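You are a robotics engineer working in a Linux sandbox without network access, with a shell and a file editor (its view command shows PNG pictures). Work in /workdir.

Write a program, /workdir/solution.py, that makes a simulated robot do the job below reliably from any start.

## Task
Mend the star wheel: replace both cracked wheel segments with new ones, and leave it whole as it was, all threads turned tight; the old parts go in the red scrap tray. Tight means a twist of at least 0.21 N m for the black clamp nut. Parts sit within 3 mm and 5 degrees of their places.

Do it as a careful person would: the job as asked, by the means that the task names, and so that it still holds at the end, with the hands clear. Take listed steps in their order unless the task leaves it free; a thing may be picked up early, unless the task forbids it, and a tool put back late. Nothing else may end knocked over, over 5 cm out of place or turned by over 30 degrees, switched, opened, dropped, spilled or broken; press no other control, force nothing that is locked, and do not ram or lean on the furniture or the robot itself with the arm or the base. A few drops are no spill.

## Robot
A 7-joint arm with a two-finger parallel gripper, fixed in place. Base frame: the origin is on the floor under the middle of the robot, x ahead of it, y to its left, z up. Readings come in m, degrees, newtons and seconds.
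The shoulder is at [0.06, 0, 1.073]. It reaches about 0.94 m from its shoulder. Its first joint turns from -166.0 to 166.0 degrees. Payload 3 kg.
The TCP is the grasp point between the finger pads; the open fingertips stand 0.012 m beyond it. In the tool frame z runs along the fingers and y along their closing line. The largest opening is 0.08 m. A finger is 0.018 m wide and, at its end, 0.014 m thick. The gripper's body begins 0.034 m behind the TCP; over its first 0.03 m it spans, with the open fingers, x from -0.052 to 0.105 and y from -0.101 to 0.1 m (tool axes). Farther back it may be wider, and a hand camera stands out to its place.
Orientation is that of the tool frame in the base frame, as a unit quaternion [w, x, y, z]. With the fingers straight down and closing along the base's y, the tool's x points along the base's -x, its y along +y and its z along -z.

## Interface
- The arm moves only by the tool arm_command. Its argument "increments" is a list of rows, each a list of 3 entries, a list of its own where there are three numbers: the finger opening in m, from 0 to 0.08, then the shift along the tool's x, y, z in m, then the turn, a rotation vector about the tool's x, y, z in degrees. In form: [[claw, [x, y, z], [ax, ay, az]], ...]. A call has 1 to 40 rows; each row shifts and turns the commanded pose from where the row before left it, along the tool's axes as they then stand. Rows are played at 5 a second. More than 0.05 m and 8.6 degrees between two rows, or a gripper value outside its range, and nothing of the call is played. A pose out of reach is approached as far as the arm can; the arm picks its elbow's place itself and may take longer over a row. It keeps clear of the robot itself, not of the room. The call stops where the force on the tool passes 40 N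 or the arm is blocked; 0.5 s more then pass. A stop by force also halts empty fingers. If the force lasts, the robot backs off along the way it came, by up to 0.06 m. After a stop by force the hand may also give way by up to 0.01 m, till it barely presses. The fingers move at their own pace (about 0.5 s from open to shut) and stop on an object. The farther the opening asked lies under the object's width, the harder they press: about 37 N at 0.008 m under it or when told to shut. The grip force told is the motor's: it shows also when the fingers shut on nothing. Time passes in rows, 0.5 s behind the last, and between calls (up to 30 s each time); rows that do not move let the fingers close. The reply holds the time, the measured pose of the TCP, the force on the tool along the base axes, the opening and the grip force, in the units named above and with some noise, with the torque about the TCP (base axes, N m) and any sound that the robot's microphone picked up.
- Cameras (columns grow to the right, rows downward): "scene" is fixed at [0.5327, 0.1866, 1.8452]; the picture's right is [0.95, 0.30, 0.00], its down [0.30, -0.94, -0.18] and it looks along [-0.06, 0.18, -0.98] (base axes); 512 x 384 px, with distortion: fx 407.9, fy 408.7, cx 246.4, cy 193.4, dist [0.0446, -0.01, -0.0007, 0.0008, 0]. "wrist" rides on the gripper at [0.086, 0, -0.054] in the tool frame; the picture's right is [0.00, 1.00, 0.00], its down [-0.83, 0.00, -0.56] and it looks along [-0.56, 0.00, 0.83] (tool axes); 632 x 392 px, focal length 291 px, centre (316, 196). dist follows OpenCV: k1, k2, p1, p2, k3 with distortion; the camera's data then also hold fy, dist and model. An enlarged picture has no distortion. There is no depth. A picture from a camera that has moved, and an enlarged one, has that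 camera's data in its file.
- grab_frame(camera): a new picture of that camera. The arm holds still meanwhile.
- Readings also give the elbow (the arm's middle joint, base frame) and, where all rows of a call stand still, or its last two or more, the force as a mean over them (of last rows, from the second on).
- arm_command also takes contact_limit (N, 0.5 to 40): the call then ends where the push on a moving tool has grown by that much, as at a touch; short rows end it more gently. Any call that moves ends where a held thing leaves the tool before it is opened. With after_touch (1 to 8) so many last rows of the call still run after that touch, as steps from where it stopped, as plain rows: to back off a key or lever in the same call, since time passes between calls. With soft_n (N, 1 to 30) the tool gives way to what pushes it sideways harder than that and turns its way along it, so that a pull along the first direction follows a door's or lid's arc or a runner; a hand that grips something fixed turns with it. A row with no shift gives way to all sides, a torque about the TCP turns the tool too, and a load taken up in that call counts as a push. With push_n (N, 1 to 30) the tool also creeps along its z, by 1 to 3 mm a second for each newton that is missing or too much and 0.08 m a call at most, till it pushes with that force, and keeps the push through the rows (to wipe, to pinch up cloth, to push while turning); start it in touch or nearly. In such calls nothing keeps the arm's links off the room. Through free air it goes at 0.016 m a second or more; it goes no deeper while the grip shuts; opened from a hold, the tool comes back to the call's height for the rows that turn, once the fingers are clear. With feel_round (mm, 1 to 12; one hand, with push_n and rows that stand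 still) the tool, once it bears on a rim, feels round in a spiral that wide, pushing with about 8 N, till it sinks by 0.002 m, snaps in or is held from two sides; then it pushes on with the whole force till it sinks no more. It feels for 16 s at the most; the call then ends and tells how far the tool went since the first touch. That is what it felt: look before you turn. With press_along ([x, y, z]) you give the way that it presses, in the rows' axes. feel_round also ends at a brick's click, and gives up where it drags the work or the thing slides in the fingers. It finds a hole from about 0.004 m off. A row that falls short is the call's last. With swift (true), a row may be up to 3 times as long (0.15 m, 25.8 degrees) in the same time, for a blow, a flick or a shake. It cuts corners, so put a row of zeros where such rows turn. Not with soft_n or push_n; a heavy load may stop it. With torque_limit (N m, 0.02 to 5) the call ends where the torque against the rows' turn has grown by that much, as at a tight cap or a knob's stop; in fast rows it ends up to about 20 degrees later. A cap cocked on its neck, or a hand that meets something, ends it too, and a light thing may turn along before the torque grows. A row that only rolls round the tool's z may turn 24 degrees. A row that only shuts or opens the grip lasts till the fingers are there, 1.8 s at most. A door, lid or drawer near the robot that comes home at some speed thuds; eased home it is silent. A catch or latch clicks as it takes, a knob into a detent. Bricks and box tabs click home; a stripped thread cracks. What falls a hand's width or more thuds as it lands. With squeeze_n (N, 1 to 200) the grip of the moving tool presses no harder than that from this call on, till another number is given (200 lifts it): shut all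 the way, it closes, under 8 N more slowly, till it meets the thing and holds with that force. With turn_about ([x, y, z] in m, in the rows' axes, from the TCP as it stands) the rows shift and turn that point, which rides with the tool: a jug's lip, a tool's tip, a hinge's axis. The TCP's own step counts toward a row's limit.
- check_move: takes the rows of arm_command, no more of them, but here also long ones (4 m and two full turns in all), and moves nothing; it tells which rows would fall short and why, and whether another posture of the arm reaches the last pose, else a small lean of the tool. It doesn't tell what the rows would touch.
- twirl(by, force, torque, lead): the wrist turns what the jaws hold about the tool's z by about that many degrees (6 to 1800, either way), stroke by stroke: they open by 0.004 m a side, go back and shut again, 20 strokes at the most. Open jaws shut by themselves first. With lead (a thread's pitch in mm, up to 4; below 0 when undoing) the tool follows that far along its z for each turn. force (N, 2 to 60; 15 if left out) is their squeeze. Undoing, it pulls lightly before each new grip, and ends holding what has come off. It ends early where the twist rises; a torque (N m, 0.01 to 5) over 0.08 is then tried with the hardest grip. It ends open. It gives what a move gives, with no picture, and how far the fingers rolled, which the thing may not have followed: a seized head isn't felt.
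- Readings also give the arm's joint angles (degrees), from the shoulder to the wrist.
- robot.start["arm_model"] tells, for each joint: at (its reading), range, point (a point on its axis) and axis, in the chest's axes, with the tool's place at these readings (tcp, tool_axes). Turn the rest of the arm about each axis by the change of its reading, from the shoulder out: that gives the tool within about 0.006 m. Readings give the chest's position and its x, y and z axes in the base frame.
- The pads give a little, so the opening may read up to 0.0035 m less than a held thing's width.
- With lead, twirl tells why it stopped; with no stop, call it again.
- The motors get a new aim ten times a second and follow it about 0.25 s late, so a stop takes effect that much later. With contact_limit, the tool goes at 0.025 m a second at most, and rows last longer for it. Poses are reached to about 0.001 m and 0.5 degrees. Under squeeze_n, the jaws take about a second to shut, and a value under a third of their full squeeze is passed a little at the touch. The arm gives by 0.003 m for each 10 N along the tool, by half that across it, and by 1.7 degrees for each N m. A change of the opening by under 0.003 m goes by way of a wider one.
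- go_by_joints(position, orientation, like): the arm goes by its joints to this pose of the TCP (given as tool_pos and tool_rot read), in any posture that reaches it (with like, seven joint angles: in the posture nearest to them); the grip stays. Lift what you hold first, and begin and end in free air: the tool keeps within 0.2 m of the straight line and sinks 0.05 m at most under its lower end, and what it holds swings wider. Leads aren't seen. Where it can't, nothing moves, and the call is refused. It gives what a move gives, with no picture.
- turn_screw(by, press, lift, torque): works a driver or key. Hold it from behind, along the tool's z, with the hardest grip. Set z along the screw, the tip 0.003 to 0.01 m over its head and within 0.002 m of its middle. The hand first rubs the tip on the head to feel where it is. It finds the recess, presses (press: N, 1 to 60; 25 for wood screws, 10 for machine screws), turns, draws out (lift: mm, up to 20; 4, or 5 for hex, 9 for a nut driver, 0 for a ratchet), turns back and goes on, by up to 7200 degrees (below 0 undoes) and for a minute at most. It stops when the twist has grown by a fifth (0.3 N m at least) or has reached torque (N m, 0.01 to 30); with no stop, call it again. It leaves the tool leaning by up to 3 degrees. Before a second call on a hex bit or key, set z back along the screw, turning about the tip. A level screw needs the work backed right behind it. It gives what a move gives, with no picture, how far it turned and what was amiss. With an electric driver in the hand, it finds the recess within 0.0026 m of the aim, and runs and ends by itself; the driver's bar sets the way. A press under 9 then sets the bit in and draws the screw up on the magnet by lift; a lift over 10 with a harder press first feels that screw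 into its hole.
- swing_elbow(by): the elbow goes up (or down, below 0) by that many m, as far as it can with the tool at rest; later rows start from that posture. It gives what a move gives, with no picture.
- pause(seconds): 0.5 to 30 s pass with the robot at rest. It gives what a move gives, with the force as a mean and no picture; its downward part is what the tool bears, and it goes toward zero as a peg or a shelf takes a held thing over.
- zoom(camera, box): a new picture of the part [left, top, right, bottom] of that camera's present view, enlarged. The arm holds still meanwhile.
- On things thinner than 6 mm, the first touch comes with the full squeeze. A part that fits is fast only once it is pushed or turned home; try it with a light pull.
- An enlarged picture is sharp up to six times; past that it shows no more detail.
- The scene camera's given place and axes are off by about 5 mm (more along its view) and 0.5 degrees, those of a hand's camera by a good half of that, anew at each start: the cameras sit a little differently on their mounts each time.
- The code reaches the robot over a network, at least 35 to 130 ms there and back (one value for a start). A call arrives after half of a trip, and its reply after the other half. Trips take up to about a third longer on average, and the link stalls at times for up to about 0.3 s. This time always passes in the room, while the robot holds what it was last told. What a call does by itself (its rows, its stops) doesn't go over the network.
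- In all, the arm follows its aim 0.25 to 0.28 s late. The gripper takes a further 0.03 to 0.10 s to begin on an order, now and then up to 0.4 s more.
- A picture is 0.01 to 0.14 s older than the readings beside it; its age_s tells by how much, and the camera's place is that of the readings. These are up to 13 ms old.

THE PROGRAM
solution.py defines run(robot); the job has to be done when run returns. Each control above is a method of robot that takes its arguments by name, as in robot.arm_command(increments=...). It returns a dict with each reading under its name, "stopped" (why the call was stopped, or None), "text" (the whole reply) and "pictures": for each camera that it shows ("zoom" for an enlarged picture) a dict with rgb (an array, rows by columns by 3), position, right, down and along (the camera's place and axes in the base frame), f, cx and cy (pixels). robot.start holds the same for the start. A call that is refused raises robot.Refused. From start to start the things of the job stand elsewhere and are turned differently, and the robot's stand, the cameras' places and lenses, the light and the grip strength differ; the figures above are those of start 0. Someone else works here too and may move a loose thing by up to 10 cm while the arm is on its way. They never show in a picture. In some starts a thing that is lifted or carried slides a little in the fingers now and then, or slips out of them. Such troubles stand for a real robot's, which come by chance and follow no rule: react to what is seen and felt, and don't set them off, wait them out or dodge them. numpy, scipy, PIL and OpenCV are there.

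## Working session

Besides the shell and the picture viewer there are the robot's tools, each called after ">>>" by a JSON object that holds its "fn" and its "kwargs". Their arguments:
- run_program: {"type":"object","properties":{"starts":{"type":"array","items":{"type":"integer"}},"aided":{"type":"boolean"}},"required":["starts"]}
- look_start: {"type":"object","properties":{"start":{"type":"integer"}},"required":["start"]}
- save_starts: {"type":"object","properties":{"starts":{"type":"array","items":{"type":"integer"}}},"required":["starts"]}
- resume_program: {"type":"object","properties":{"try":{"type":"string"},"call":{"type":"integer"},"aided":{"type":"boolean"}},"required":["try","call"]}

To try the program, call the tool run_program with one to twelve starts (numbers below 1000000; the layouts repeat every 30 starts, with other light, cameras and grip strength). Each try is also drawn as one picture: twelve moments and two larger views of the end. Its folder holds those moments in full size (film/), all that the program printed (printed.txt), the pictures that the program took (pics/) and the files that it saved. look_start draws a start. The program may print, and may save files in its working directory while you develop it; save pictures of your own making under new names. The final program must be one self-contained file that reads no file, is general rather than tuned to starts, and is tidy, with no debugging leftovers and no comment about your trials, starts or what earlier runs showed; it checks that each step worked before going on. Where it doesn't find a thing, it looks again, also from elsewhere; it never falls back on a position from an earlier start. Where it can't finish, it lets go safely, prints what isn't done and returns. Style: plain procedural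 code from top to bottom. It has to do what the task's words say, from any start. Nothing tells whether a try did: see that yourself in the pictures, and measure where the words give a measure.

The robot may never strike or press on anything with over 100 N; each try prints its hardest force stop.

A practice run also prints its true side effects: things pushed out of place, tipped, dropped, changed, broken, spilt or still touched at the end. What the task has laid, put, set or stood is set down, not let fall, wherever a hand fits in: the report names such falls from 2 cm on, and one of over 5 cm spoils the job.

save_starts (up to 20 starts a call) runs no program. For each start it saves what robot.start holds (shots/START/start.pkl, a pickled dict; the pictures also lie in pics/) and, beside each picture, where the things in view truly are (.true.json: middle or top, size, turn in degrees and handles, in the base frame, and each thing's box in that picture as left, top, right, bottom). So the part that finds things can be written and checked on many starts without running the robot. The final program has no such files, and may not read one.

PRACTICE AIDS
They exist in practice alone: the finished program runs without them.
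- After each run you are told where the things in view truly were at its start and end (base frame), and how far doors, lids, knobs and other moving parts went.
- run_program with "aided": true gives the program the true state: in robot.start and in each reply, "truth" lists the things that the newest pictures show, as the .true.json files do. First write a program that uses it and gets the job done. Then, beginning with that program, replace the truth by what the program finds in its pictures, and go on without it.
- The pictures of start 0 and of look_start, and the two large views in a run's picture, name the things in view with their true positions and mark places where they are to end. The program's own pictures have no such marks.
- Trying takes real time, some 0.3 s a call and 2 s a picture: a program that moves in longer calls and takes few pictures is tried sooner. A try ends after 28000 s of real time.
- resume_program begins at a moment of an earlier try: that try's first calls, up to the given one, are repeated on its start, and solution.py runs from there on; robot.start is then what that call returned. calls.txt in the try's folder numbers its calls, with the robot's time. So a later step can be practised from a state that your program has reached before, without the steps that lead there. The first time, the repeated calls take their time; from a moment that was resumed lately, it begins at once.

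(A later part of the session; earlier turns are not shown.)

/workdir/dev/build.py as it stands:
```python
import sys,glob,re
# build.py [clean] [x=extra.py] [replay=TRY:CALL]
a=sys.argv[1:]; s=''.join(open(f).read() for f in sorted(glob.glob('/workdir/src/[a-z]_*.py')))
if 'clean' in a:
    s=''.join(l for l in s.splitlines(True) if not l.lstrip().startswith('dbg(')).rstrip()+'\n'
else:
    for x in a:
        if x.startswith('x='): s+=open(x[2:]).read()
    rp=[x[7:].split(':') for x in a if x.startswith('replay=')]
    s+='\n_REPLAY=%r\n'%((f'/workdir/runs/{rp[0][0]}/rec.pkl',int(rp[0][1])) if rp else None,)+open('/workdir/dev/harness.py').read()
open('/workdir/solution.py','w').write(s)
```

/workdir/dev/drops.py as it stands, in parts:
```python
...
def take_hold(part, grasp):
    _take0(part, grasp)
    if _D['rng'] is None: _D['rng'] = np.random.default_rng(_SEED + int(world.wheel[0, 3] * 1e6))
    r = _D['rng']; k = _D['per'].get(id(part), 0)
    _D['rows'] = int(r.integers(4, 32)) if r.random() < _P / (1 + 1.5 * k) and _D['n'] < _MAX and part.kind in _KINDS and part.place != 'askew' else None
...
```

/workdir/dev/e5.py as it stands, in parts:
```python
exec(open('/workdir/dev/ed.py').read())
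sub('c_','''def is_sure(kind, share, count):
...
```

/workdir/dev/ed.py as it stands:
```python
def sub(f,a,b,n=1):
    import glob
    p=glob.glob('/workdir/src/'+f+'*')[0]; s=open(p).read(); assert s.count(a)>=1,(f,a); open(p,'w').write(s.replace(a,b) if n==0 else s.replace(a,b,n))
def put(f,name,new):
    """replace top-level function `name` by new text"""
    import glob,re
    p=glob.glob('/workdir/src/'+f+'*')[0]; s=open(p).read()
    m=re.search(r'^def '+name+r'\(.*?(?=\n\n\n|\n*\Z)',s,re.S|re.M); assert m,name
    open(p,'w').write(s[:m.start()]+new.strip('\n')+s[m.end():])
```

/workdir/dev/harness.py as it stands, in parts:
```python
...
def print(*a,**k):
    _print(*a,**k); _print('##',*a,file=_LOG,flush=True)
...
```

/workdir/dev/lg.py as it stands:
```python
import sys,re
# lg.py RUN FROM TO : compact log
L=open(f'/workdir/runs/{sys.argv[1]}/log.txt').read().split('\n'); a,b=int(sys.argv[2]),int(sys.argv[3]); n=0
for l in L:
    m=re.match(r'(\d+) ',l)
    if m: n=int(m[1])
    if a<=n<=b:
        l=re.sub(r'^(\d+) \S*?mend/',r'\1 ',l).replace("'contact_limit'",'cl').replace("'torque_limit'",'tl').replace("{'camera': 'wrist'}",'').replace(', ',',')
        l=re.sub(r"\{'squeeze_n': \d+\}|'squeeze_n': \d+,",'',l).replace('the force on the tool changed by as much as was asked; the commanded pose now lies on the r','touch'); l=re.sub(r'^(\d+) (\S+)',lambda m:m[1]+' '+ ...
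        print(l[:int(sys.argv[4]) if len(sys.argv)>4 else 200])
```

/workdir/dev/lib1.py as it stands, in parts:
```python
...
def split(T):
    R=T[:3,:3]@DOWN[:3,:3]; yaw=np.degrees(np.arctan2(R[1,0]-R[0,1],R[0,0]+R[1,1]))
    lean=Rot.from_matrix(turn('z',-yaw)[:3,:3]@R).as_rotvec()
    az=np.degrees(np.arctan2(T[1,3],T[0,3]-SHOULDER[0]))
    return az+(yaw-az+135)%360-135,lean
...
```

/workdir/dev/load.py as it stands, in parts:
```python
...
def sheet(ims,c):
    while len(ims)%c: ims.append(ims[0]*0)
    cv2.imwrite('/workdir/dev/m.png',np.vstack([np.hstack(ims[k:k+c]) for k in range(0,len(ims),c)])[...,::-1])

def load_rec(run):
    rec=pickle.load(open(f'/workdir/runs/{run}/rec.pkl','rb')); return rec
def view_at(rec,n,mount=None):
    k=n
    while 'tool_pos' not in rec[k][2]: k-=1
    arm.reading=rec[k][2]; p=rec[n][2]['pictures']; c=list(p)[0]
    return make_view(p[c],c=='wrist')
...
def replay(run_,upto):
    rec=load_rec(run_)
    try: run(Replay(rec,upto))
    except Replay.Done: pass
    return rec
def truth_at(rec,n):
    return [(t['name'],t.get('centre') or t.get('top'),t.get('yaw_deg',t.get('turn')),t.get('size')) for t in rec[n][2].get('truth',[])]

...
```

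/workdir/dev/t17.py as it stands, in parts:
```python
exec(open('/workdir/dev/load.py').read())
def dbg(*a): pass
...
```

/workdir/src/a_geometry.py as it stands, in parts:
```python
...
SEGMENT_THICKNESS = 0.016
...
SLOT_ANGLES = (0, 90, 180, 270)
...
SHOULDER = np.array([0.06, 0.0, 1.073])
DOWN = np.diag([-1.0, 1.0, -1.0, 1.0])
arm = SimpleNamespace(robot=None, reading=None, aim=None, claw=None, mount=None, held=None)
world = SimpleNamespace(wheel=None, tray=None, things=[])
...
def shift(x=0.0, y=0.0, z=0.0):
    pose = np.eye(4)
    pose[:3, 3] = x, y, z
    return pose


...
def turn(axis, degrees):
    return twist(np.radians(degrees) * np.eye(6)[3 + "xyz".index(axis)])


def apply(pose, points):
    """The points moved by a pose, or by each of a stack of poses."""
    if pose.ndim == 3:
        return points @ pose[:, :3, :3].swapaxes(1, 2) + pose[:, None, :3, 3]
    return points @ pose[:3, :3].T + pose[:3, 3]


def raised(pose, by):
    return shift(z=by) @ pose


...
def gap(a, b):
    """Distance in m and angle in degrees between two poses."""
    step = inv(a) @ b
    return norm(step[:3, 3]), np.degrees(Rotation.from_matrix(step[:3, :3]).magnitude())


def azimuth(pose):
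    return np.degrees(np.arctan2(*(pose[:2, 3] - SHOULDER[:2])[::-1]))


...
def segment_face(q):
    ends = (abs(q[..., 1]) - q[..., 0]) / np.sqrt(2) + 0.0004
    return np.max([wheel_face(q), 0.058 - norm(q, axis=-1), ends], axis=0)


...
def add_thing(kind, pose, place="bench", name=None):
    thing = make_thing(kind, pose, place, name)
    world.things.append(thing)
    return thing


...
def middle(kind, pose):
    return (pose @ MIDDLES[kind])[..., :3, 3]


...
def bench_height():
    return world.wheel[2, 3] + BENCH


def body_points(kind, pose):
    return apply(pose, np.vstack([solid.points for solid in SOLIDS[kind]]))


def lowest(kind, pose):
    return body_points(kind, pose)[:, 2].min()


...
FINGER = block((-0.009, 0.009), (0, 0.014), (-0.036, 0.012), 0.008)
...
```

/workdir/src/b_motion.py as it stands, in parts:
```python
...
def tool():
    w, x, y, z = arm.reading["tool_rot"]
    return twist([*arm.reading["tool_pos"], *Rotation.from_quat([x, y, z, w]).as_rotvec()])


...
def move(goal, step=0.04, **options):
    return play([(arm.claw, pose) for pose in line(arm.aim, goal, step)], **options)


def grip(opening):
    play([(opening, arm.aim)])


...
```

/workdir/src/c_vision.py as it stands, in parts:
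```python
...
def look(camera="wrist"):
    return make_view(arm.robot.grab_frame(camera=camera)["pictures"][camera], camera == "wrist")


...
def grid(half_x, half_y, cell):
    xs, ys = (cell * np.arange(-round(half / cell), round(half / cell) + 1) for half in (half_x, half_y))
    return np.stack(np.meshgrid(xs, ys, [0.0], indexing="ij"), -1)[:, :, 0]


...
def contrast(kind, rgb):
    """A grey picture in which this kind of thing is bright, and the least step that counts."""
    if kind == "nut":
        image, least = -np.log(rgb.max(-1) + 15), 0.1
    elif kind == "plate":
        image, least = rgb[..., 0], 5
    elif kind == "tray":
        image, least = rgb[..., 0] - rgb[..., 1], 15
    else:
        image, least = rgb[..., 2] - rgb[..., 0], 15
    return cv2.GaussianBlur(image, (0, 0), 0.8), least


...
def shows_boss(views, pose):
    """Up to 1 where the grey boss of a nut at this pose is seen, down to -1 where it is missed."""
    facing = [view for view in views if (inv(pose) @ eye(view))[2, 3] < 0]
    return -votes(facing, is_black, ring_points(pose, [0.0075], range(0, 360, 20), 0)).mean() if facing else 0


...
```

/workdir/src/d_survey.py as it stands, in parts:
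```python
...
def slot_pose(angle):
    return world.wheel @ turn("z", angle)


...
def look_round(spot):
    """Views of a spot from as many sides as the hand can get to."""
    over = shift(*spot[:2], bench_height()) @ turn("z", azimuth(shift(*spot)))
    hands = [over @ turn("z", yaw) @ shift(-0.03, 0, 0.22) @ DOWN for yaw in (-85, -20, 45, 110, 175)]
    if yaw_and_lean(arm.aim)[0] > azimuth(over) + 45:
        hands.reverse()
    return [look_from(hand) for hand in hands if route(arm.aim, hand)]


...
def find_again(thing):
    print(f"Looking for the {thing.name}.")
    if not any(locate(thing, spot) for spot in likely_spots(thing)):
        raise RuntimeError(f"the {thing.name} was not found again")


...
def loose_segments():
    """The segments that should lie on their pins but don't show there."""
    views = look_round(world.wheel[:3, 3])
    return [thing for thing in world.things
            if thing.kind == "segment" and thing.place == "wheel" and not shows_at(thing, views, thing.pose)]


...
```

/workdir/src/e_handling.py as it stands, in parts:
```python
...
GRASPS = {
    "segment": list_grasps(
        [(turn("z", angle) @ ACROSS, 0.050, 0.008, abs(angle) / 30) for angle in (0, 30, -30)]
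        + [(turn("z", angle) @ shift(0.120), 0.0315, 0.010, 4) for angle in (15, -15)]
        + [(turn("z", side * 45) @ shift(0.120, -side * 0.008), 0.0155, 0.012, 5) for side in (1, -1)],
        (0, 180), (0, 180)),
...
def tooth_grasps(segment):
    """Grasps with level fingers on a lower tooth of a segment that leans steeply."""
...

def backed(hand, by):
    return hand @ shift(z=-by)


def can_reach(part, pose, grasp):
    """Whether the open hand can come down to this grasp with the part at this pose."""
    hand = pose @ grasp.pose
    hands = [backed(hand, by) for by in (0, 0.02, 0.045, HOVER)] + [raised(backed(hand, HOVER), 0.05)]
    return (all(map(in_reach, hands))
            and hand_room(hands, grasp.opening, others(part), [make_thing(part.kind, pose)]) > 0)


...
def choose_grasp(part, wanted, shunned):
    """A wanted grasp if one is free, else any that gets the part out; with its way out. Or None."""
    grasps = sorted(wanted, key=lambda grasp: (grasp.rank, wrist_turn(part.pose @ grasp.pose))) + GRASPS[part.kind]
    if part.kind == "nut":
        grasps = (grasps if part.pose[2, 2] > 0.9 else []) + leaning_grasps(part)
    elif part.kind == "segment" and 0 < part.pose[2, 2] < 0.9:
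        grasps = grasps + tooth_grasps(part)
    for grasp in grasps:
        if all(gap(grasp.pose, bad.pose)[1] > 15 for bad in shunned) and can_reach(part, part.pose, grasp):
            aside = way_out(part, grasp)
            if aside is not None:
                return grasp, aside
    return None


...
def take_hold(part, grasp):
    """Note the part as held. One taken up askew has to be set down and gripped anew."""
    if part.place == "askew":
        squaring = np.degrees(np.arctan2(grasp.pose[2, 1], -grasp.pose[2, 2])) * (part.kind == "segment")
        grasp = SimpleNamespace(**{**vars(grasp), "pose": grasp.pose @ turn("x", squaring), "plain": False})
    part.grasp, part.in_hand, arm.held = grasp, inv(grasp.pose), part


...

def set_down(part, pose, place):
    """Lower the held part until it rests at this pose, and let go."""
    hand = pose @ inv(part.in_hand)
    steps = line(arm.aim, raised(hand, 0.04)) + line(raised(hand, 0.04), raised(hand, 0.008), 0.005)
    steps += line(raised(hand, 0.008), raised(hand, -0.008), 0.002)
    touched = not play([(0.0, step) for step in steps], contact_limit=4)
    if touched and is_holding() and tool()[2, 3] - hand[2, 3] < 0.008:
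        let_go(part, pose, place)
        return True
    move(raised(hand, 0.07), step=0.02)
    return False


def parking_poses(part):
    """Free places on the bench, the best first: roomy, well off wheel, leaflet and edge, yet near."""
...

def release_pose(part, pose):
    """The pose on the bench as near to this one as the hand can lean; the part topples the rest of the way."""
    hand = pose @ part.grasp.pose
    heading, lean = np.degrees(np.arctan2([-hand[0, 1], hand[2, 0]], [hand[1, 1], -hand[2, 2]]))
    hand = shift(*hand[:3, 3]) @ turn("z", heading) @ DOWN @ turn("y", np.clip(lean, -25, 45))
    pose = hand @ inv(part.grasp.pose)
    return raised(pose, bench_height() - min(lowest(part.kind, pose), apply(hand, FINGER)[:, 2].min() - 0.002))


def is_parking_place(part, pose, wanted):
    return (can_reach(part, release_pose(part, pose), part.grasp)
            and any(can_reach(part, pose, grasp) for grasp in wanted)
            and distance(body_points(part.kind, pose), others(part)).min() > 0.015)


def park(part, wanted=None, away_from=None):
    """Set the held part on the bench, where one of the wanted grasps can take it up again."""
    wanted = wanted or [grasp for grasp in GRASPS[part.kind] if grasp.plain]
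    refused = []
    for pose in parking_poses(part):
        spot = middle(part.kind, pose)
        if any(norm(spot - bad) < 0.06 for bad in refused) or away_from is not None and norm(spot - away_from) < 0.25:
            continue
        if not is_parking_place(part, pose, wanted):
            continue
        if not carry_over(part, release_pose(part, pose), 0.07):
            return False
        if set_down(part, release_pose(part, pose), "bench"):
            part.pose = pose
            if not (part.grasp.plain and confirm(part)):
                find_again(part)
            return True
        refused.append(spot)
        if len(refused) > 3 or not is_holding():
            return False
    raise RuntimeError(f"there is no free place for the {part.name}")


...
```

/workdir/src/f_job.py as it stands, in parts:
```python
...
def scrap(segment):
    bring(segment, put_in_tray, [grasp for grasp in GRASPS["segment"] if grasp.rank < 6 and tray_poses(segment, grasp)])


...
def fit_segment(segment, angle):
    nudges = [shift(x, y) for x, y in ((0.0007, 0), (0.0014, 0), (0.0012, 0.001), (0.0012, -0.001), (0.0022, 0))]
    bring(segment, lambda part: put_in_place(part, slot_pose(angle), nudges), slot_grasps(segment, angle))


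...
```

View /workdir/dev/m.png

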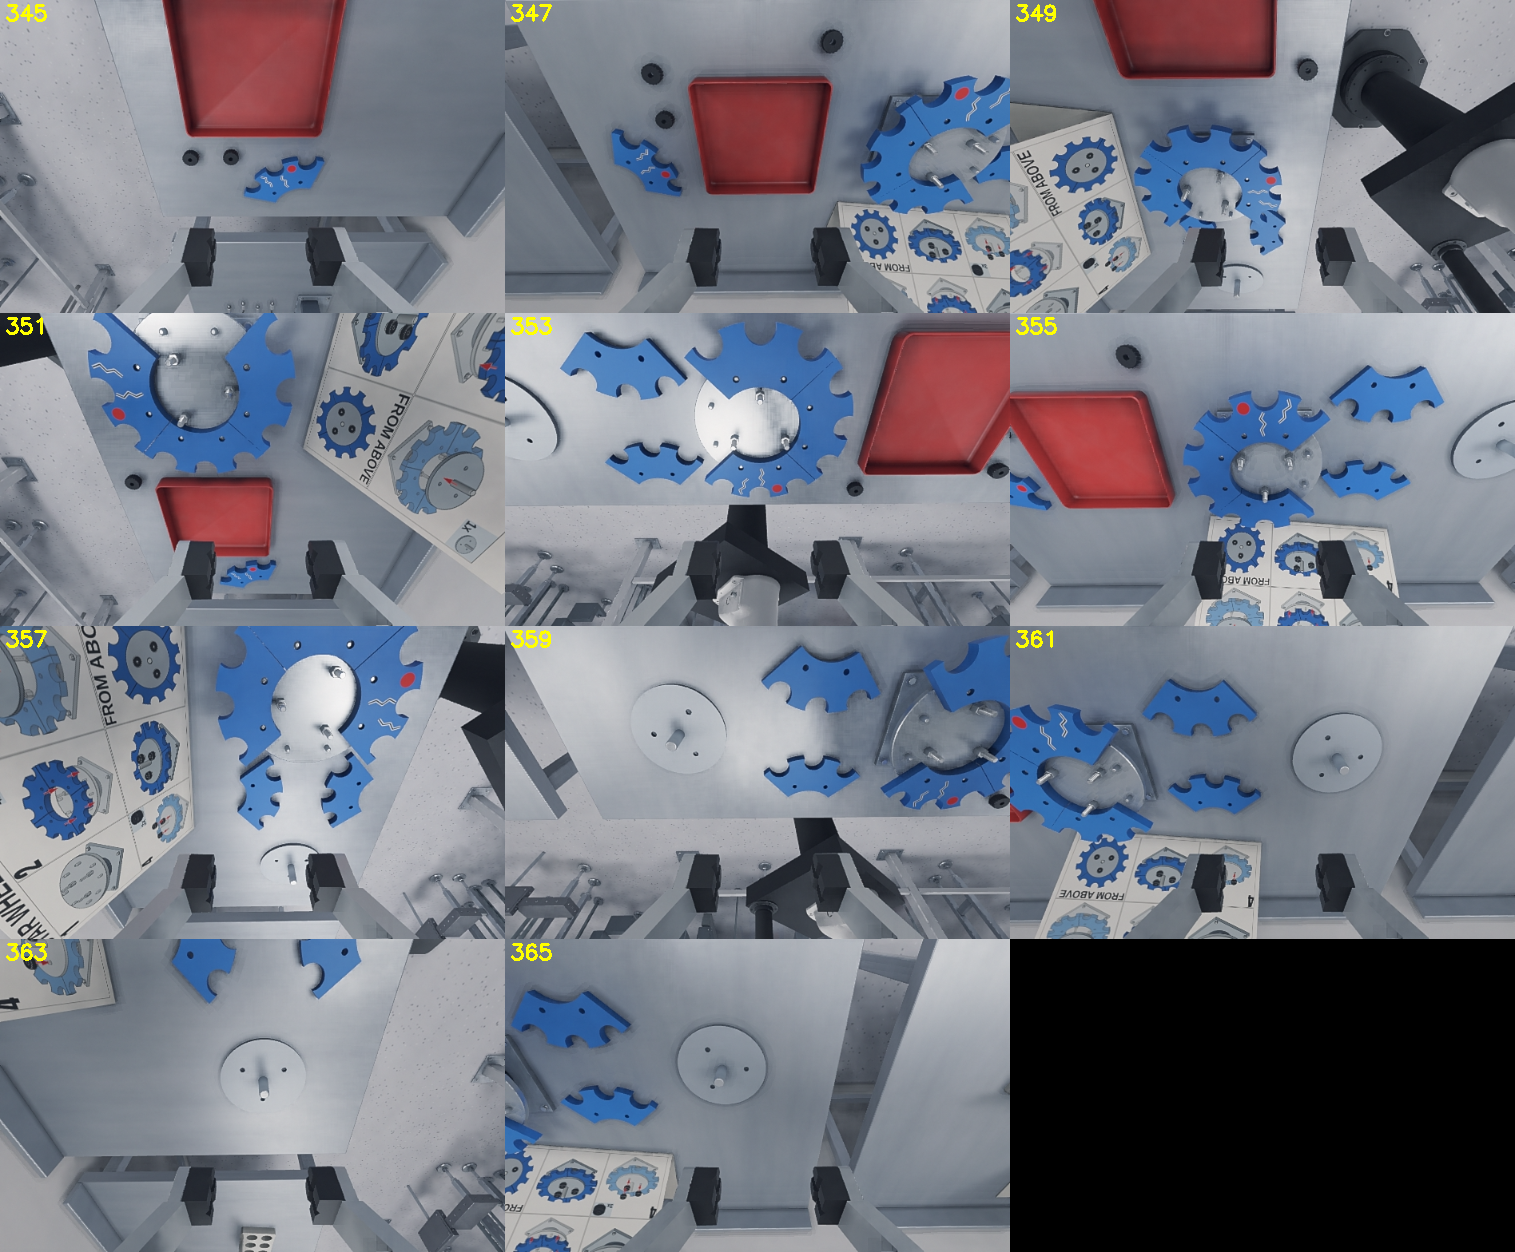

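```bash
cd /workdir; nproc; for s in 5 7 17 24; do echo "=== $s"; grep -n "^# locate\|^##\|^# grasp" runs/040_start$s/log.txt | cut -c1-200 | tail -14; tail -3 runs/040_start$s/log.txt | cut -c1-100; done; cat dev/ed.py
```

```text
2
=== 5
521:# locate cracked segment 5 [0.8909 0.8986] [0.4203 0.5979 0.7391] [-0.0219 -0.0126  0.9997]
522:# grasp cracked segment bench [0.0816 0.     0.015 ] [ 0.  0. -1.] [0. 0.] [0.3578 0.5357 0.7401]
542:# grasp cracked segment wheel [0.0816 0.     0.015 ] [ 0.  0. -1.] [0. 0.] [0.4632 0.3216 0.8021]
565:# grasp new segment bench [0.1159 0.0311 0.015 ] [ 0.  0. -1.] [0. 0.] [0.3562 0.3723 0.7401]
587:## Looking for the new segment.
606:# locate new segment 5 [0.9264 0.922 ] [0.24   0.4386 0.7397] [-0.0096  0.0091  0.9999]
607:# grasp new segment bench [0.0816 0.     0.015 ] [ 0.  0. -1.] [0. 0.] [0.2629 0.3537 0.7401]
620:## DROP new segment [0.241 0.433 0.774]
622:## The new segment slipped out.
643:# locate new segment 5 [0.9174 0.9194] [0.2388 0.4396 0.7392] [-0.0122  0.0013  0.9999]
671:# locate segment 5 [0.509] [0.5352 0.2495 0.7788] [ 0.7956 -0.6045 -0.0395]
672:# grasp new segment bench [0.0816 0.     0.015 ] [ 0.  0. -1.] [0. 0.] [0.2603 0.3542 0.7401]
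700:# grasp new segment bench [0.0816 0.     0.015 ] [ 0.  0. -1.] [0. 0.] [0.2037 0.6789 0.7401]
730:## Stopped because the hand can't get at the segment. Not done: fit the new segments and the plate; put the nuts back and tighten them; check the result.
## Stopped because the hand can't get at the segment. Not done: fit the new segments and the plate; 
552 stand_down/grip 1 {'squeeze_n': 25} t 1150.3 [0.404, 0.3786, 0.8924] F [0.1, 0.3, 0.4] T 0.04 w 
553 stand_down/move 8 {'squeeze_n': 25, 'contact_limit': 10} t 1154.2 [0.4058, 0.3781, 0.9724] F [-0
=== 7
424:## The cracked segment slipped out.
437:# locate cracked segment 5 [0.8463] [0.544  0.416  0.8275] [-0.0457  0.1825  0.9821]
451:# grasp cracked segment askew [0.0816 0.     0.015 ] [ 0.  0. -1.] [0. 0.] [0.6298 0.4354 0.8279]
468:## Looking for the cracked segment.
487:# locate cracked segment 5 [0.8926 0.8786] [0.4199 0.5692 0.7396] [0.0174 0.0116 0.9998]
488:# grasp cracked segment bench [0.0816 0.     0.015 ] [ 0.  0. -1.] [0. 0.] [0.4826 0.6311 0.7404]
493:## Looking for the cracked segment.
512:# locate cracked segment 5 [0.821  0.8181] [0.4336 0.4844 0.7407] [ 0.0019 -0.0077  1.    ]
513:# grasp cracked segment bench [0.0816 0.     0.015 ] [ 0.  0. -1.] [0.   0.02] [0.4968 0.5452 0.7404]
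535:# grasp cracked segment wheel [0.0816 0.     0.015 ] [ 0.  0. -1.] [0. 0.] [0.5692 0.3572 0.8024]
550:## DROP cracked segment [0.512 0.3   0.869]
552:## The cracked segment slipped out.
565:# locate cracked segment 5 [0.6747] [0.4829 0.2723 0.7794] [-0.8519 -0.5237  0.0039]
578:## Stopped because the hand can't get at the cracked segment. Not done: put the cracked segments in the tray; fit the new segments and the plate; put the nuts back and tighten them; check the resu
## Stopped because the hand can't get at the cracked segment. Not done: put the cracked segments in 
462 stand_down/grip 1 {'squeeze_n': 25} t 986.5 [0.5952, 0.3727, 0.9601] F [-0.2, 0.4, 0.4] T 0.02 w
463 stand_down/move 8 {'squeeze_n': 25, 'contact_limit': 10} t 990.4 [0.5953, 0.3728, 1.0398] F [0.8
=== 17
632:# grasp plate bench [0.    0.    0.045] [ 0.  0. -1.] [0. 0.] [0.2784 0.5472 0.7396]
644:## DROP plate [0.392 0.51  0.899]
646:## The plate slipped out.
667:# locate plate 5 [0.5572 0.7086] [0.3255 0.5344 0.7397] [-0.06    0.0122  0.9981]
700:# locate new segment 5 [0.4432 0.6647] [0.422  0.3943 0.7426] [-0.0321 -0.0624  0.9975]
714:# locate new segment 5 [0.5882] [0.428  0.5501 0.7812] [ 0.9458 -0.1487 -0.2887]
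715:# grasp plate askew [0.    0.    0.045] [ 0.  0. -1.] [0. 0.] [0.3255 0.5344 0.7445]
732:## Looking for the plate.
751:# locate plate 5 [0.888  0.8823] [0.2783 0.6537 0.7385] [-0.0021 -0.0047  1.    ]
752:# grasp new segment askew [0.1159 0.0311 0.015 ] [ 0.  0. -1.] [-0.01   -0.0173] [0.4901 0.4497 0.7487]
774:## Looking for the new segment.
793:# locate new segment 5 [0.8089 0.8025] [0.1209 0.7497 0.7385] [-0.0118  0.0019  0.9999]
794:# grasp new segment bench [0.0816 0.     0.015 ] [ 0.  0. -1.] [0. 0.] [0.0991 0.8352 0.7396]
828:## Stopped because the hand can't get at the new segment. Not done: fit the new segments and the plate; put the nuts back and tighten them; check the result.
## Stopped because the hand can't get at the new segment. Not done: fit the new segments and the pla
637 stand_down/grip 1 {'squeeze_n': 25} t 1228.8 [0.4749, 0.4059, 0.8917] F [0.1, -0.3, 0.3] T -0.05
638 stand_down/move 8 {'squeeze_n': 25, 'contact_limit': 10} t 1232.5 [0.4749, 0.4061, 0.9707] F [0.
=== 24
393:# grasp segment askew [ 0.0707 -0.0408  0.018 ] [ 0.3214  0.5567 -0.766 ] [0.02   0.0346] [0.5856 0.0965 0.77  ]
401:## Looking for the segment.
420:# locate segment 5 [0.4209] [0.5518 0.0131 0.7551] [-0.0012 -0.1217  0.9926]
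448:# locate segment 5 [0.4141] [0.552  0.0135 0.7539] [-0.0166 -0.1867  0.9823]
517:# locate segment 5 [0.4132] [0.5517 0.0111 0.7703] [ 0.0099  0.1465 -0.9892]
546:# locate segment 5 [0.4172] [0.551  0.0115 0.7707] [ 0.005   0.1061 -0.9943]
575:# locate segment 5 [0.3649] [0.5516 0.0126 0.7551] [ 0.0092 -0.075   0.9971]
604:# locate segment 5 [0.3688] [0.5515 0.0134 0.7547] [ 0.0028 -0.0981  0.9952]
633:# locate segment 5 [0.3648] [0.5516 0.0126 0.7549] [ 0.0105 -0.0571  0.9983]
652:# locate segment 5 [0.4275] [0.5517 0.0141 0.7538] [-0.0047 -0.1843  0.9829]
671:# locate segment 5 [0.4563] [0.5519 0.0137 0.7534] [-0.004  -0.1899  0.9818]
690:# locate segment 5 [0.4084] [0.552  0.0134 0.7545] [-0.0101 -0.1634  0.9865]
709:# locate segment 5 [0.3339] [0.5514 0.0139 0.7533] [-0.0007 -0.2041  0.9789]
710:## Stopped because the segment was not found again. Not done: take off the nuts and the plate; put the cracked segments in the tray; fit the new segments and the plate; put the nuts back and tight
## Stopped because the segment was not found again. Not done: take off the nuts and the plate; put t
434 stand_down/grip 1 {'squeeze_n': 25} t 1005.0 [0.6265, -0.0025, 0.9574] F [0.4, 0.5, 0.1] T 0.02 
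435 stand_down/move 8 {'squeeze_n': 25, 'contact_limit': 10} t 1008.8 [0.6271, -0.0026, 1.0372] F [0
def sub(f,a,b,n=1):
    import glob
    p=glob.glob('/workdir/src/'+f+'*')[0]; s=open(p).read(); assert s.count(a)>=1,(f,a); open(p,'w').write(s.replace(a,b) if n==0 else s.replace(a,b,n))
def put(f,name,new):
    """replace top-level function `name` by new text"""
    import glob,re
    p=glob.glob('/workdir/src/'+f+'*')[0]; s=open(p).read()
    m=re.search(r'^def '+name+r'\(.*?(?=\n\n\n|\n*\Z)',s,re.S|re.M); assert m,name
    open(p,'w').write(s[:m.start()]+new.strip('\n')+s[m.end():])
```

```bash
cd /workdir; cat > /tmp/a.py <<'E'
exec(open('/workdir/dev/load.py').read())
import re
ims=[]
for s,line_ in ((5,671),(7,565),(17,714)):
    L=open(f'/workdir/runs/040_start{s}/log.txt').read().split('\n')[:line_]
    idx=[int(l.split()[0]) for l in L if 'grab_frame' in l][-5:]
    rec=load_rec(f'040_start{s}')
    print(s,idx,[t for t in truth_at(rec,idx[-2]) if 'segment' in t[0]])
    for n in idx[:5]:
        v=view_at(rec,n); im=v.rgb.astype(np.uint8)[20:330,140:490].copy(); cv2.putText(im,f'{s}:{n}',(5,20),0,0.7,(255,255,0),2); ims.append(im)
sheet(ims,5)
E
python3 /tmp/a.py
```

```text
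5 [495, 497, 499, 501, 503] [('blue wheel segment', [0.523, 0.382, 0.81], None, [0.183, 0.086, 0.016]), ('blue wheel segment', [0.248, 0.607, 0.748], None, [0.183, 0.086, 0.016]), ('blue wheel segment', [0.239, 0.436, 0.748], None, [0.183, 0.086, 0.016]), ('blue wheel segment', [0.542, 0.244, 0.783], None, [0.183, 0.086, 0.016]), ('cracked wheel segment', [0.714, 0.074, 0.752], None, [0.183, 0.086, 0.016]), ('cracked wheel segment', [0.642, 0.144, 0.752], None, [0.183, 0.086, 0.016])]
7 [443, 445, 447, 449, 451] [('blue wheel segment', [0.629, 0.417, 0.81], None, [0.183, 0.086, 0.016]), ('blue wheel segment', [0.435, 0.703, 0.748], None, [0.183, 0.086, 0.016]), ('blue wheel segment', [0.31, 0.507, 0.748], None, [0.183, 0.086, 0.016]), ('blue wheel segment', [0.629, 0.298, 0.81], None, [0.183, 0.086, 0.016]), ('cracked wheel segment', [0.816, 0.108, 0.752], None, [0.183, 0.086, 0.016]), ('cracked wheel segment', [0.476, 0.269, 0.783], None, [0.183, 0.086, 0.016])]
17 [545, 547, 549, 551, 553] [('blue wheel segment', [0.594, 0.523, 0.81], None, [0.183, 0.086, 0.016]), ('blue wheel segment', [0.424, 0.396, 0.753], None, [0.183, 0.086, 0.016]), ('blue wheel segment', [0.437, 0.549, 0.784], None, [0.183, 0.086, 0.016]), ('blue wheel segment', [0.594, 0.403, 0.81], None, [0.183, 0.086, 0.016]), ('cracked wheel segment', [0.714, 0.287, 0.752], None, [0.183, 0.086, 0.016]), ('cracked wheel segment', [0.782, 0.216, 0.752], None, [0.183, 0.086, 0.016])]
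```

View /workdir/dev/m.png

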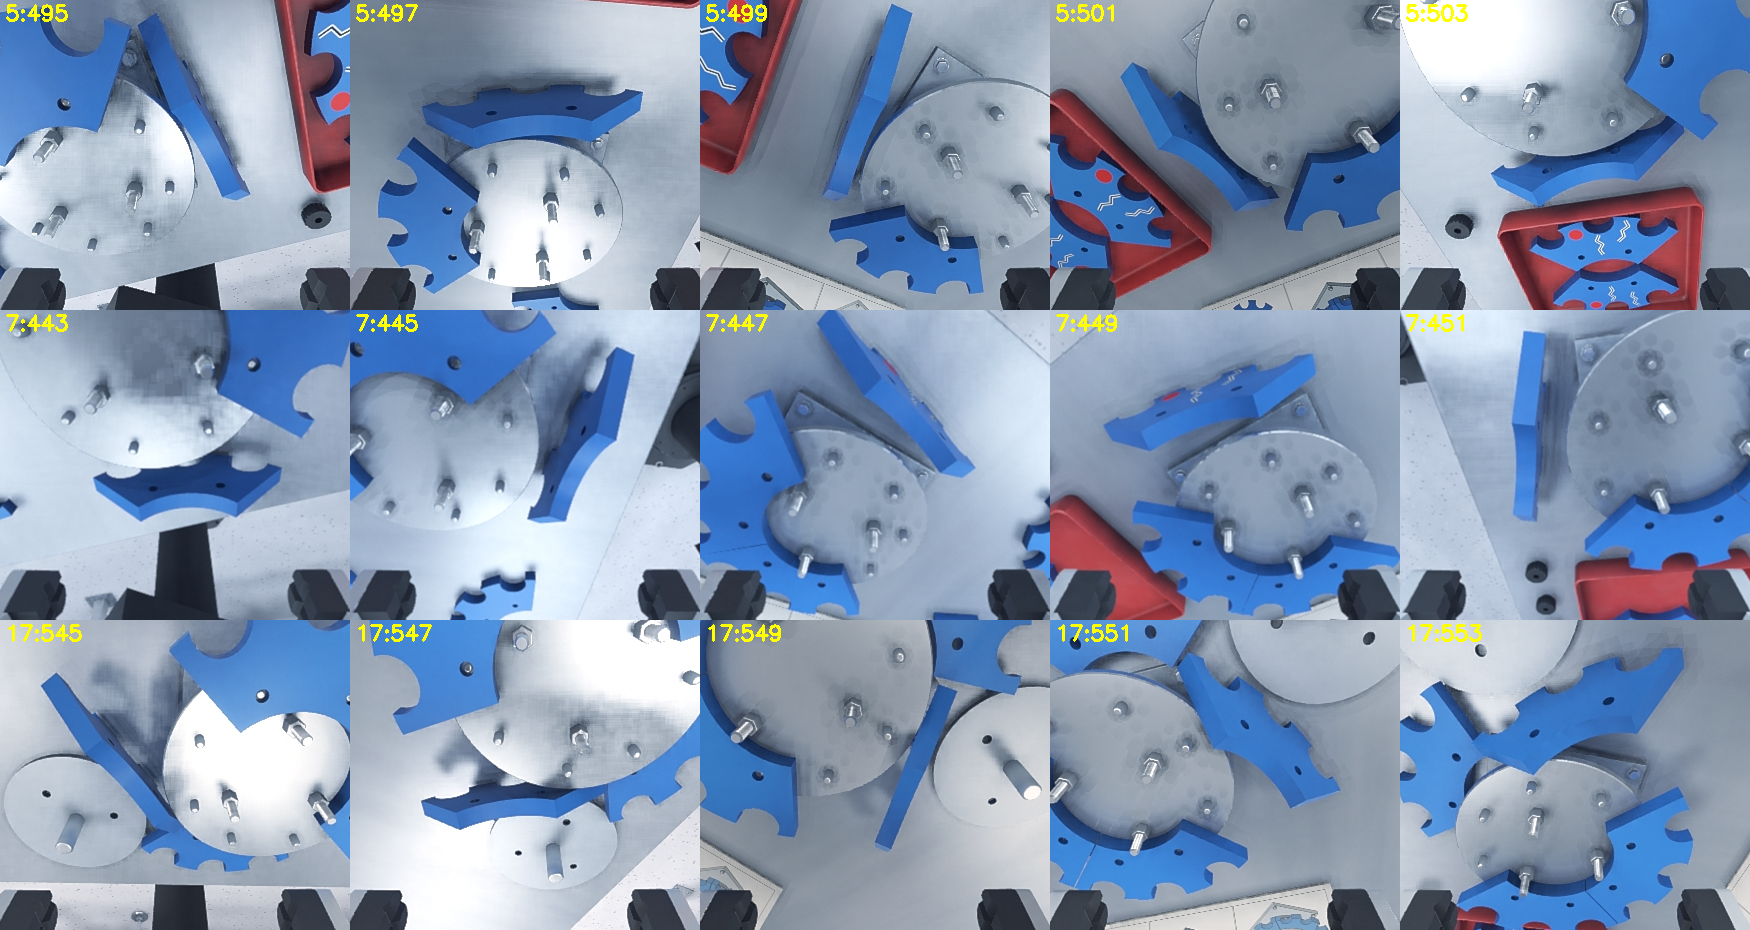

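```bash
cd /workdir; cat dev/lean.py; cat dev/harness.py; cp -r src dev/src_bak_040; for s in 5 7 17; do tail -2 runs/040_start$s/calls.txt | cut -c1-150; done
```

```text
def run(robot):
    import pickle
    arm.robot, arm.reading, arm.claw, arm.held = robot, robot.start, 0.08, None
    arm.aim = tool()
    world.wheel, ths, arm.mount = pickle.load(open('/workdir/dev/st22.pkl', 'rb')); world.things = []
    for t in ths: add_thing(t['kind'], t['pose'], t['place'], t['name'])
    world.tray = [t for t in world.things if t.kind == 'tray'][0]
    part = [t for t in world.things if t.place == 'askew'][0]
    find_again(part)
    fit_segment(part, 90)
    print('loose', len(loose_segments()))


# ======== development harness ========
import pickle as _pk, time as _time, os as _os, traceback as _tb
_LOG=open('log.txt','w'); _REC=[]; _print=print
_KEYS=('clock','tool_pos','tool_rot','contact_force','ft_torque','width','grip_force','joint angles','elbow','chest position','chest axes')
def print(*a,**k):
    _print(*a,**k); _print('##',*a,file=_LOG,flush=True)
def dbg(*a):
    _print('#',*a,file=_LOG,flush=True)
np.set_printoptions(precision=4,suppress=True,linewidth=200)
class _Robot:
    def __init__(s,robot,replay):
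        s.r=robot; s.Refused=robot.Refused; s.replay=replay; s.start=replay[0][2] if replay else robot.start; _REC.append(('start',{},s.start))
    def __getattr__(s,name):
        def call(**kw):
            n=len(_REC)
            if n<len(s.replay):
                assert s.replay[n][0]==name,(n,name,s.replay[n][0]); r=s.replay[n][2]
            else: r=getattr(s.r,name)(**kw)
            r=dict(r); r['pictures']=dict(r.get('pictures') or {}); _REC.append((name,kw,r))
            who='/'.join(f.name for f in _tb.extract_stack()[:-1] if f.name not in ('<module>','run','_run','play','call','_run_code','_run_module_as_main','run_path','_run_module_code'))
            opt={k:v for k,v in kw.items() if k!='increments'}
            if 'tool_pos' in r:
                extra=[l[:110] for l in r['text'].split('\n') if not l.split(':')[0] in _KEYS and not l.startswith('joints allow') and not l.startswith('mean force')]
                _print(n,who,len(kw.get('increments',[])),opt or '','t',r['clock'],r['tool_pos'],'F',r['contact_force'],'T',r['ft_torque'][2],'w',r['width'],round(r['grip_force']),extra or '',file=_LOG,flush=True)
            else: _print(n,who,name,opt,r['text'][:80].replace('\n',' ') if name=='check_move' else '',file=_LOG,flush=True)
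            return r
        return call
_run=run
def run(robot):
    replay=_pk.load(open(_REPLAY[0],'rb'))[:_REPLAY[1]+1] if _REPLAY else []
    try: _run(_Robot(robot,replay))
    finally: _pk.dump(_REC,open('rec.pkl','wb'))
552 1150.3 s arm_command
553 1154.2 s arm_command
462 986.5 s arm_command
463 990.4 s arm_command
637 1228.8 s arm_command
638 1232.5 s arm_command
```

```bash
cd /workdir; cat > /tmp/e.py <<'E'
exec(open('/workdir/dev/ed.py').read())
sub('e_','''def backed(hand, by):''','''def edge_grasps(segment):
    """Grasps across the thickness of a segment that stands on its edge, the fullest first."""
    points = grid(0.05, 0.09, 0.005).reshape(-1, 3) + [0.085, 0, SEGMENT_THICKNESS / 2]
    depths, heights = -segment_face(points[:, :2]), apply(segment.pose, points)[:, 2]
    order = [index for index in np.argsort(0.1 * norm(points[:, :2] - [0.088, 0], axis=1) - depths)
             if depths[index] > 0.003 and heights[index] > body_points("segment", segment.pose)[:, 2].max() - 0.028]
    downward = turn("z", np.degrees(np.arctan2(segment.pose[2, 1], segment.pose[2, 0])) - 90) @ turn("x", 90)
    return [SimpleNamespace(pose=shift(*points[index]) @ downward @ turn("z", spin), width=SEGMENT_THICKNESS,
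                            leeway=0.006, opening=0.03, plain=False) for index in order for spin in (0, 180)]


def backed(hand, by):''')
sub('e_','''    elif part.kind == "segment" and 0 < part.pose[2, 2] < 0.9:
        grasps = grasps + tooth_grasps(part)
''','''    elif part.kind == "segment" and part.pose[2, 2] < 0.9:
        grasps = grasps + tooth_grasps(part) + (edge_grasps(part) if part.pose[2, 2] < 0.6 else [])
''')
sub('e_','''        squaring = np.degrees(np.arctan2(grasp.pose[2, 1], -grasp.pose[2, 2])) * (part.kind == "segment")
''','''        cant = np.degrees(np.arctan2(grasp.pose[2, 1], -grasp.pose[2, 2]))
        squaring = (cant + 45) % 90 - 45 if part.kind == "segment" else 0
''')
put('e_','release_pose','''
def release_pose(part, pose):
    """The pose on the bench as near to this one as the hand can lean; the part topples the rest of the way."""
    hand = pose @ part.grasp.pose
    if part.kind == "segment" and abs(hand[2, 1]) > 0.9:
        hand = hand @ turn("x", 55 * np.sign(hand[2, 1]))
    else:
        heading, lean = np.degrees(np.arctan2([-hand[0, 1], hand[2, 0]], [hand[1, 1], -hand[2, 2]]))
        hand = shift(*hand[:3, 3]) @ turn("z", heading) @ DOWN @ turn("y", np.clip(lean, -25, 45))
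    pose = hand @ inv(part.grasp.pose)
    return raised(pose, bench_height() - min(lowest(part.kind, pose), apply(hand, FINGER)[:, 2].min() - 0.002))
''')
sub('e_','''def set_down(part, pose, place):
    """Lower the held part until it rests at this pose, and let go."""''','''def set_down(part, pose, place, slack=0.008):
    """Lower the held part until it rests at this pose, or at most the slack higher, and let go."""''')
sub('e_','tool()[2, 3] - hand[2, 3] < 0.008:','tool()[2, 3] - hand[2, 3] < slack:')
sub('e_','''        if set_down(part, release_pose(part, pose), "bench"):''','''        if set_down(part, release_pose(part, pose), "bench", 0.032 if refused else 0.008):''')
sub('c_','''    if kind == "nut":
        centre = max((poses[0] @ pivot @ turn("x", flip) for flip in (0, 180)),
                     key=lambda centre: shows_boss(views, centre @ inv(pivot)))
        return (shift(*centre[:3, 3]) if centre[2, 2] > 0.87 else centre) @ inv(pivot)
    return poses[0]
''','''    either_way_up = [poses[0] @ pivot @ turn("x", flip) for flip in (0, 180)]
    if kind == "nut":
        centre = max(either_way_up, key=lambda centre: shows_boss(views, centre @ inv(pivot)))
        return (shift(*centre[:3, 3]) if centre[2, 2] > 0.87 else centre) @ inv(pivot)
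    if kind == "segment":
        up_and_out = [*(middle(kind, poses[0]) - world.wheel[:3, 3])[:2], 0.4]
        return max(either_way_up, key=lambda centre: centre[:3, 2] @ up_and_out) @ inv(pivot)
    return poses[0]
''')
sub('d_','''    over = shift(*spot[:2], bench_height()) @ turn("z", azimuth(shift(*spot)))
''','''    over = (shift(*SHOULDER[:2], bench_height()) @ turn("z", azimuth(shift(*spot)))
            @ shift(np.clip(norm(spot[:2] - SHOULDER[:2]), 0.31, 0.75)))
''')
E
python3 /tmp/e.py
cat > /tmp/st.py <<'E'
import sys,os
src=''.join(open(f).read() for f in sorted(__import__('glob').glob('/workdir/dev/src_bak_040/[a-z]_*.py')))
exec(open('/workdir/dev/load.py').read()); exec(src); exec(open('/workdir/dev/drops.py').read())
def dbg(*a): pass
s=int(sys.argv[1]); n={5:551,7:461,17:636}[s]
replay(f'040_start{s}',n)
pickle.dump((world.wheel,[dict(kind=t.kind,pose=t.pose,place=t.place,name=t.name) for t in world.things],arm.mount),open(f'/workdir/dev/st{s}.pkl','wb'))
print(s,[(t.name,t.place) for t in world.things],arm.claw)
E
(python3 /tmp/st.py 5; python3 /tmp/st.py 7) > /tmp/o1 2>&1 & python3 /tmp/st.py 17 > /tmp/o2 2>&1; wait; tail -n 2 /tmp/o1 /tmp/o2
```

```text
==> /tmp/o1 <==
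Stopped because the hand can't get at the cracked segment. Not done: put the cracked segments in the tray; fit the new segments and the plate; put the nuts back and tighten them; check the result.
7 [('stand', 'fixed'), ('segment', 'wheel'), ('cracked segment', 'tray'), ('cracked segment', 'askew'), ('segment', 'wheel'), ('plate', 'bench'), ('nut', 'bench'), ('nut', 'bench'), ('nut', 'bench'), ('leaflet', 'bench'), ('tray', 'bench'), ('new segment', 'bench'), ('new segment', 'bench')] 0.08

==> /tmp/o2 <==
Stopped because the hand can't get at the new segment. Not done: fit the new segments and the plate; put the nuts back and tighten them; check the result.
17 [('stand', 'fixed'), ('segment', 'wheel'), ('cracked segment', 'tray'), ('cracked segment', 'tray'), ('segment', 'wheel'), ('plate', 'bench'), ('nut', 'bench'), ('nut', 'bench'), ('nut', 'bench'), ('leaflet', 'bench'), ('tray', 'bench'), ('new segment', 'wheel'), ('new segment', 'askew')] 0.058
```

```bash
cd /workdir; cat > /tmp/a.py <<'E'
exec(open('/workdir/dev/load.py').read())
for s in (5,7,17):
    world.wheel, ths, arm.mount = pickle.load(open(f'/workdir/dev/st{s}.pkl', 'rb')); world.things = []
    for t in ths: add_thing(t['kind'], t['pose'], t['place'], t['name'])
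    world.tray = [t for t in world.things if t.kind == 'tray'][0]
    part = [t for t in world.things if t.place == 'askew'][0]
    if s==17: part.pose=part.pose@shift(z=0.016)@turn('x',180)
    t0=time.time(); G=edge_grasps(part); c=choose_grasp(part,GRASPS['segment'][:2],[])
    print(s,len(G),sum(can_reach(part,part.pose,g) for g in G),time.time()-t0,(part.pose@G[0].pose)[:3,2])
    if c:
        g,aside=c; print(g.pose[:3,3],(part.pose@g.pose)[:3],aside[:3,3]); take_hold(part,g); print(gap(part.grasp.pose,g.pose))
        t0=time.time()
        for k,pose in enumerate(parking_poses(part)):
            if is_parking_place(part,pose,GRASPS['segment'][:2]):
                r=release_pose(part,pose); print(k,middle('segment',pose),r[:3,2],(r@g.pose)[:3,2:],time.time()-t0); break
        arm.held=None
E
python3 /tmp/a.py
```

```text
5 118 6 1.2699010372161865 [-0.031  0.024 -0.999]
[ 0.05  -0.04   0.008] [[-0.605 -0.796 -0.031  0.519]
 [-0.796  0.605  0.024  0.212]
 [ 0.     0.04  -0.999  0.819]] [0.01 0.   0.  ]
(np.float64(0.0), np.float64(1.421093107935957e-14))
0 [0.283 0.502 0.74 ] [0.79  0.216 0.574] [[ 0.553  0.257]
 [ 0.152  0.454]
 [-0.819  0.809]] 0.022022724151611328
7 126 54 1.193697452545166 [-0.003 -0.002 -1.   ]
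[0.065 0.04  0.008] [[ 0.524 -0.852 -0.003  0.497]
 [-0.852 -0.524 -0.002  0.234]
 [ 0.     0.004 -1.     0.804]] [0. 0. 0.]
(np.float64(0.0), np.float64(9.009897161796315e-18))
19 [0.432 0.559 0.74 ] [0.209 0.792 0.574] [[ 0.146  0.387]
 [ 0.555  0.547]
 [-0.819  0.797]] 0.12170863151550293
17 118 0 1.1011924743652344 [-0.285  0.045 -0.957]
[ 0.116 -0.032  0.018] [[ 0.689 -0.224  0.689  0.422]
 [-0.158 -0.975 -0.158  0.582]
 [ 0.707 -0.    -0.707  0.757]] [0.003 0.01  0.   ]
(np.float64(1.5515838457795457e-17), np.float64(4.3598528910652))
0 [0.12  0.749 0.74 ] [-0.035  0.041  0.999] [[-0.331  0.123]
 [ 0.271  0.791]
 [-0.904  0.759]] 0.021814584732055664
```

```bash
cd /workdir; cat > dev/lean.py <<'E'


def run(robot):
    import pickle
    arm.robot, arm.reading, arm.claw, arm.held = robot, robot.start, 0.08, None
    arm.aim = tool()
    s = min((5, 7, 17), key=lambda s: abs({5: 1149, 7: 985, 17: 1228}[s] - robot.start['clock']))
    world.wheel, ths, arm.mount = pickle.load(open(f'/workdir/dev/st{s}.pkl', 'rb')); world.things = []
    for t in ths: add_thing(t['kind'], t['pose'], t['place'], t['name'])
    world.tray = [t for t in world.things if t.kind == 'tray'][0]
    part = [t for t in world.things if t.place == 'askew'][0]
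    move(raised(arm.aim, 0.03)); grip(0.08)
    find_again(part)
    if s == 7: return scrap(part)
    free = [a for a in SLOT_ANGLES if all(norm(middle('segment', t.pose) - middle('segment', slot_pose(a))) > 0.02 for t in world.things if t.place == 'wheel')]
    fit_segment(part, free[0])
    print('loose', len(loose_segments()))
E
python3 dev/build.py x=dev/lean.py
```

```text
(no output)
```

>>> {"fn": "resume_program", "kwargs": {"try": "040_start5", "call": 551, "aided": true}}

```text
start 5: the program ran to its end; ended at 1294 s after 70 calls; force stops 0; side effects: none; picture: runs/041_start5/film.png
truly, at the start (base frame, m): blue wheel segment middle [0.523, 0.382, 0.81], turned -45.0 degrees; blue wheel segment middle [0.248, 0.607, 0.748], turned -148.0 degrees; blue wheel segment middle [0.293, 0.429, 0.748], turned 49.0 degrees; blue wheel segment middle [0.523, 0.262, 0.81], turned -135.0 degrees; round clamp plate middle [0.463, 0.322, 0.846], turned -45.0 degrees; black clamp nut middle [0.494, 0.353, 0.836], turned -45.0 degrees; black clamp nut middle [0.421, 0.333, 0.836], turned -45.0 degrees; black clamp nut middle [0.474, 0.279, 0.836], turned -45.0 degrees; cracked wheel segment middle [0.403, 0.382, 0.81], turned 45.0 degrees; cracked wheel segment middle [0.403, 0.262, 0.81], turned 135.0 degrees; red scrap tray top [0.675, 0.11, 0.744], turned -45.0 degrees; red scrap tray middle [0.675, 0.11, 0.757], turned -45.0 degrees
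truly, at the end (base frame, m): blue wheel segment middle [0.523, 0.382, 0.81], turned -45.0 degrees; blue wheel segment middle [0.403, 0.382, 0.81], turned 45.0 degrees; blue wheel segment middle [0.403, 0.262, 0.81], turned 135.0 degrees; blue wheel segment middle [0.523, 0.262, 0.81], turned -135.0 degrees; round clamp plate middle [0.05, 0.672, 0.768], turned -75.0 degrees; black clamp nut middle [0.751, -0.049, 0.75], turned -45.0 degrees; black clamp nut middle [0.484, 0.067, 0.75], turned -160.0 degrees; black clamp nut middle [0.726, -0.116, 0.75], turned -100.0 degrees; cracked wheel segment middle [0.714, 0.074, 0.752], turned -135.0 degrees; cracked wheel segment middle [0.642, 0.144, 0.752], turned 45.0 degrees; red scrap tray top [0.676, 0.109, 0.744], turned -45.0 degrees; leaflet middle [0.783, 0.488, 0.873], turned -48.0 degrees; red scrap tray middle [0.676, 0.109, 0.757], turned -45.0 degrees
Looking for the segment.
Looking for the segment.
loose 0
```

```bash
cd /workdir; python3 dev/lg.py 041_start5 10 45 190 | grep -v "^# refine\|grab_frame\|look_from"
```

```text
# locate segment 5 [0.6074] [0.5352 0.2491 0.7792] [ 0.7967 -0.6043 -0.0072]
# grasp segment askew [ 0.05  -0.04   0.008] [ 1.     -0.0006  0.    ] [0.01 0.  ] [0.5357 0.2486 0.8688]
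13 bring/pick_up/grip 1  t 1181.5 [0.5204,0.2743,0.9605] F [0.0,0.6,-0.6] T -0.02 w 0.0299 0 
14 bring/pick_up/travel 17  t 1185.6 [0.5191,0.2117,0.8944] F [0.2,0.0,-0.1] T 0.03 w 0.0299 0 
15 bring/pick_up/move 2  t 1186.7 [0.5199,0.2114,0.8484] F [0.0,-0.2,0.8] T -0.02 w 0.0299 0 
16 pick_up/settle/move 1  t 1187.5 [0.5179,0.212,0.85] F [0.6,-0.7,0.2] T 0.02 w 0.0299 0 
17 pick_up/settle/move 1  t 1188.4 [0.5174,0.213,0.8492] F [0.4,0.8,0.1] T -0.02 w 0.0299 0 
18 pick_up/settle/move 1  t 1189.3 [0.518,0.2118,0.8479] F [-0.5,-0.2,-0.7] T -0.02 w 0.0299 0 
19 pick_up/settle/move 1  t 1190.1 [0.5176,0.2121,0.8484] F [-0.5,-0.5,-0.5] T -0.01 w 0.0299 0 
20 pick_up/settle/move 1  t 1191.0 [0.5179,0.212,0.8492] F [-0.6,0.5,0.8] T -0.01 w 0.0299 0 
21 bring/pick_up/move 6 {cl: 5} t 1192.8 [0.5177,0.2122,0.8187] F [0.4,-0.1,-1.0] T 0.01 w 0.0299 0 
22 bring/pick_up/grip 1  t 1194.1 [0.5176,0.2125,0.8188] F [0.1,0.3,-0.4] T -0.01 w 0.0158 26 
23 pick_up/lift/move 2 {cl: 15} t 1195.1 [0.5176,0.2115,0.8227] F [-0.1,-0.5,-1.6] T 0.0 w 0.0158 26 
24 pick_up/lift/move 2 {cl: 8} t 1196.2 [0.5268,0.2119,0.8228] F [0.3,0.0,-1.7] T -0.03 w 0.0158 26 
25 pick_up/lift/move 7 {cl: 15} t 1198.3 [0.5278,0.2124,0.8577] F [0.4,0.0,-0.8] T -0.01 w 0.0158 26 
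26 park/carry_over/travel 37  t 1206.8 [0.2579,0.4525,0.8787] F [-0.5,1.2,-1.6] T 0.0 w 0.0158 26 
# in hand segment 0.91 21 [-0.4386 -0.1435  1.1511] [-0.0888  1.233  -0.0785]
28 bring/park/set_down 16 {cl: 4} t 1211.6 [0.2567,0.4522,0.8087] F [0.8,-0.8,0.9] T 0.01 w 0.0158 26 ['stopped in row 15: touch']
29 set_down/let_go/grip 1  t 1212.7 [0.2567,0.4522,0.8087] F [0.3,0.4,-0.4] T -0.01 w 0.0299 0 
30 set_down/let_go/move 4  t 1214.1 [0.2442,0.4481,0.8294] F [0.5,-0.3,-0.8] T 0.01 w 0.0299 0 
31 set_down/let_go/move 2  t 1215.7 [0.2171,0.4405,0.8696] F [-0.5,-0.4,-0.5] T 0.02 w 0.0299 0 
## Looking for the segment.
# locate segment 5 [0.8585 0.871 ] [0.271  0.4976 0.7387] [-0.0305 -0.0112  0.9995]
# grasp segment bench [0.0816 0.     0.015 ] [ 0.  0. -1.] [0. 0.] [0.2061 0.4377 0.7401]
42 bring/pick_up/grip 1  t 1246.2 [0.2967,0.5289,0.9599] F [0.6,1.3,-0.8] T 0.03 w 0.0578 0 
43 bring/pick_up/travel 17  t 1250.3 [0.2655,0.4937,0.8299] F [-0.2,0.3,-0.2] T 0.04 w 0.0578 0 
45 bring/pick_up/move 2  t 1251.5 [0.267,0.4939,0.785] F [0.0,-0.9,0.2] T 0.0 w 0.0578 0 
```

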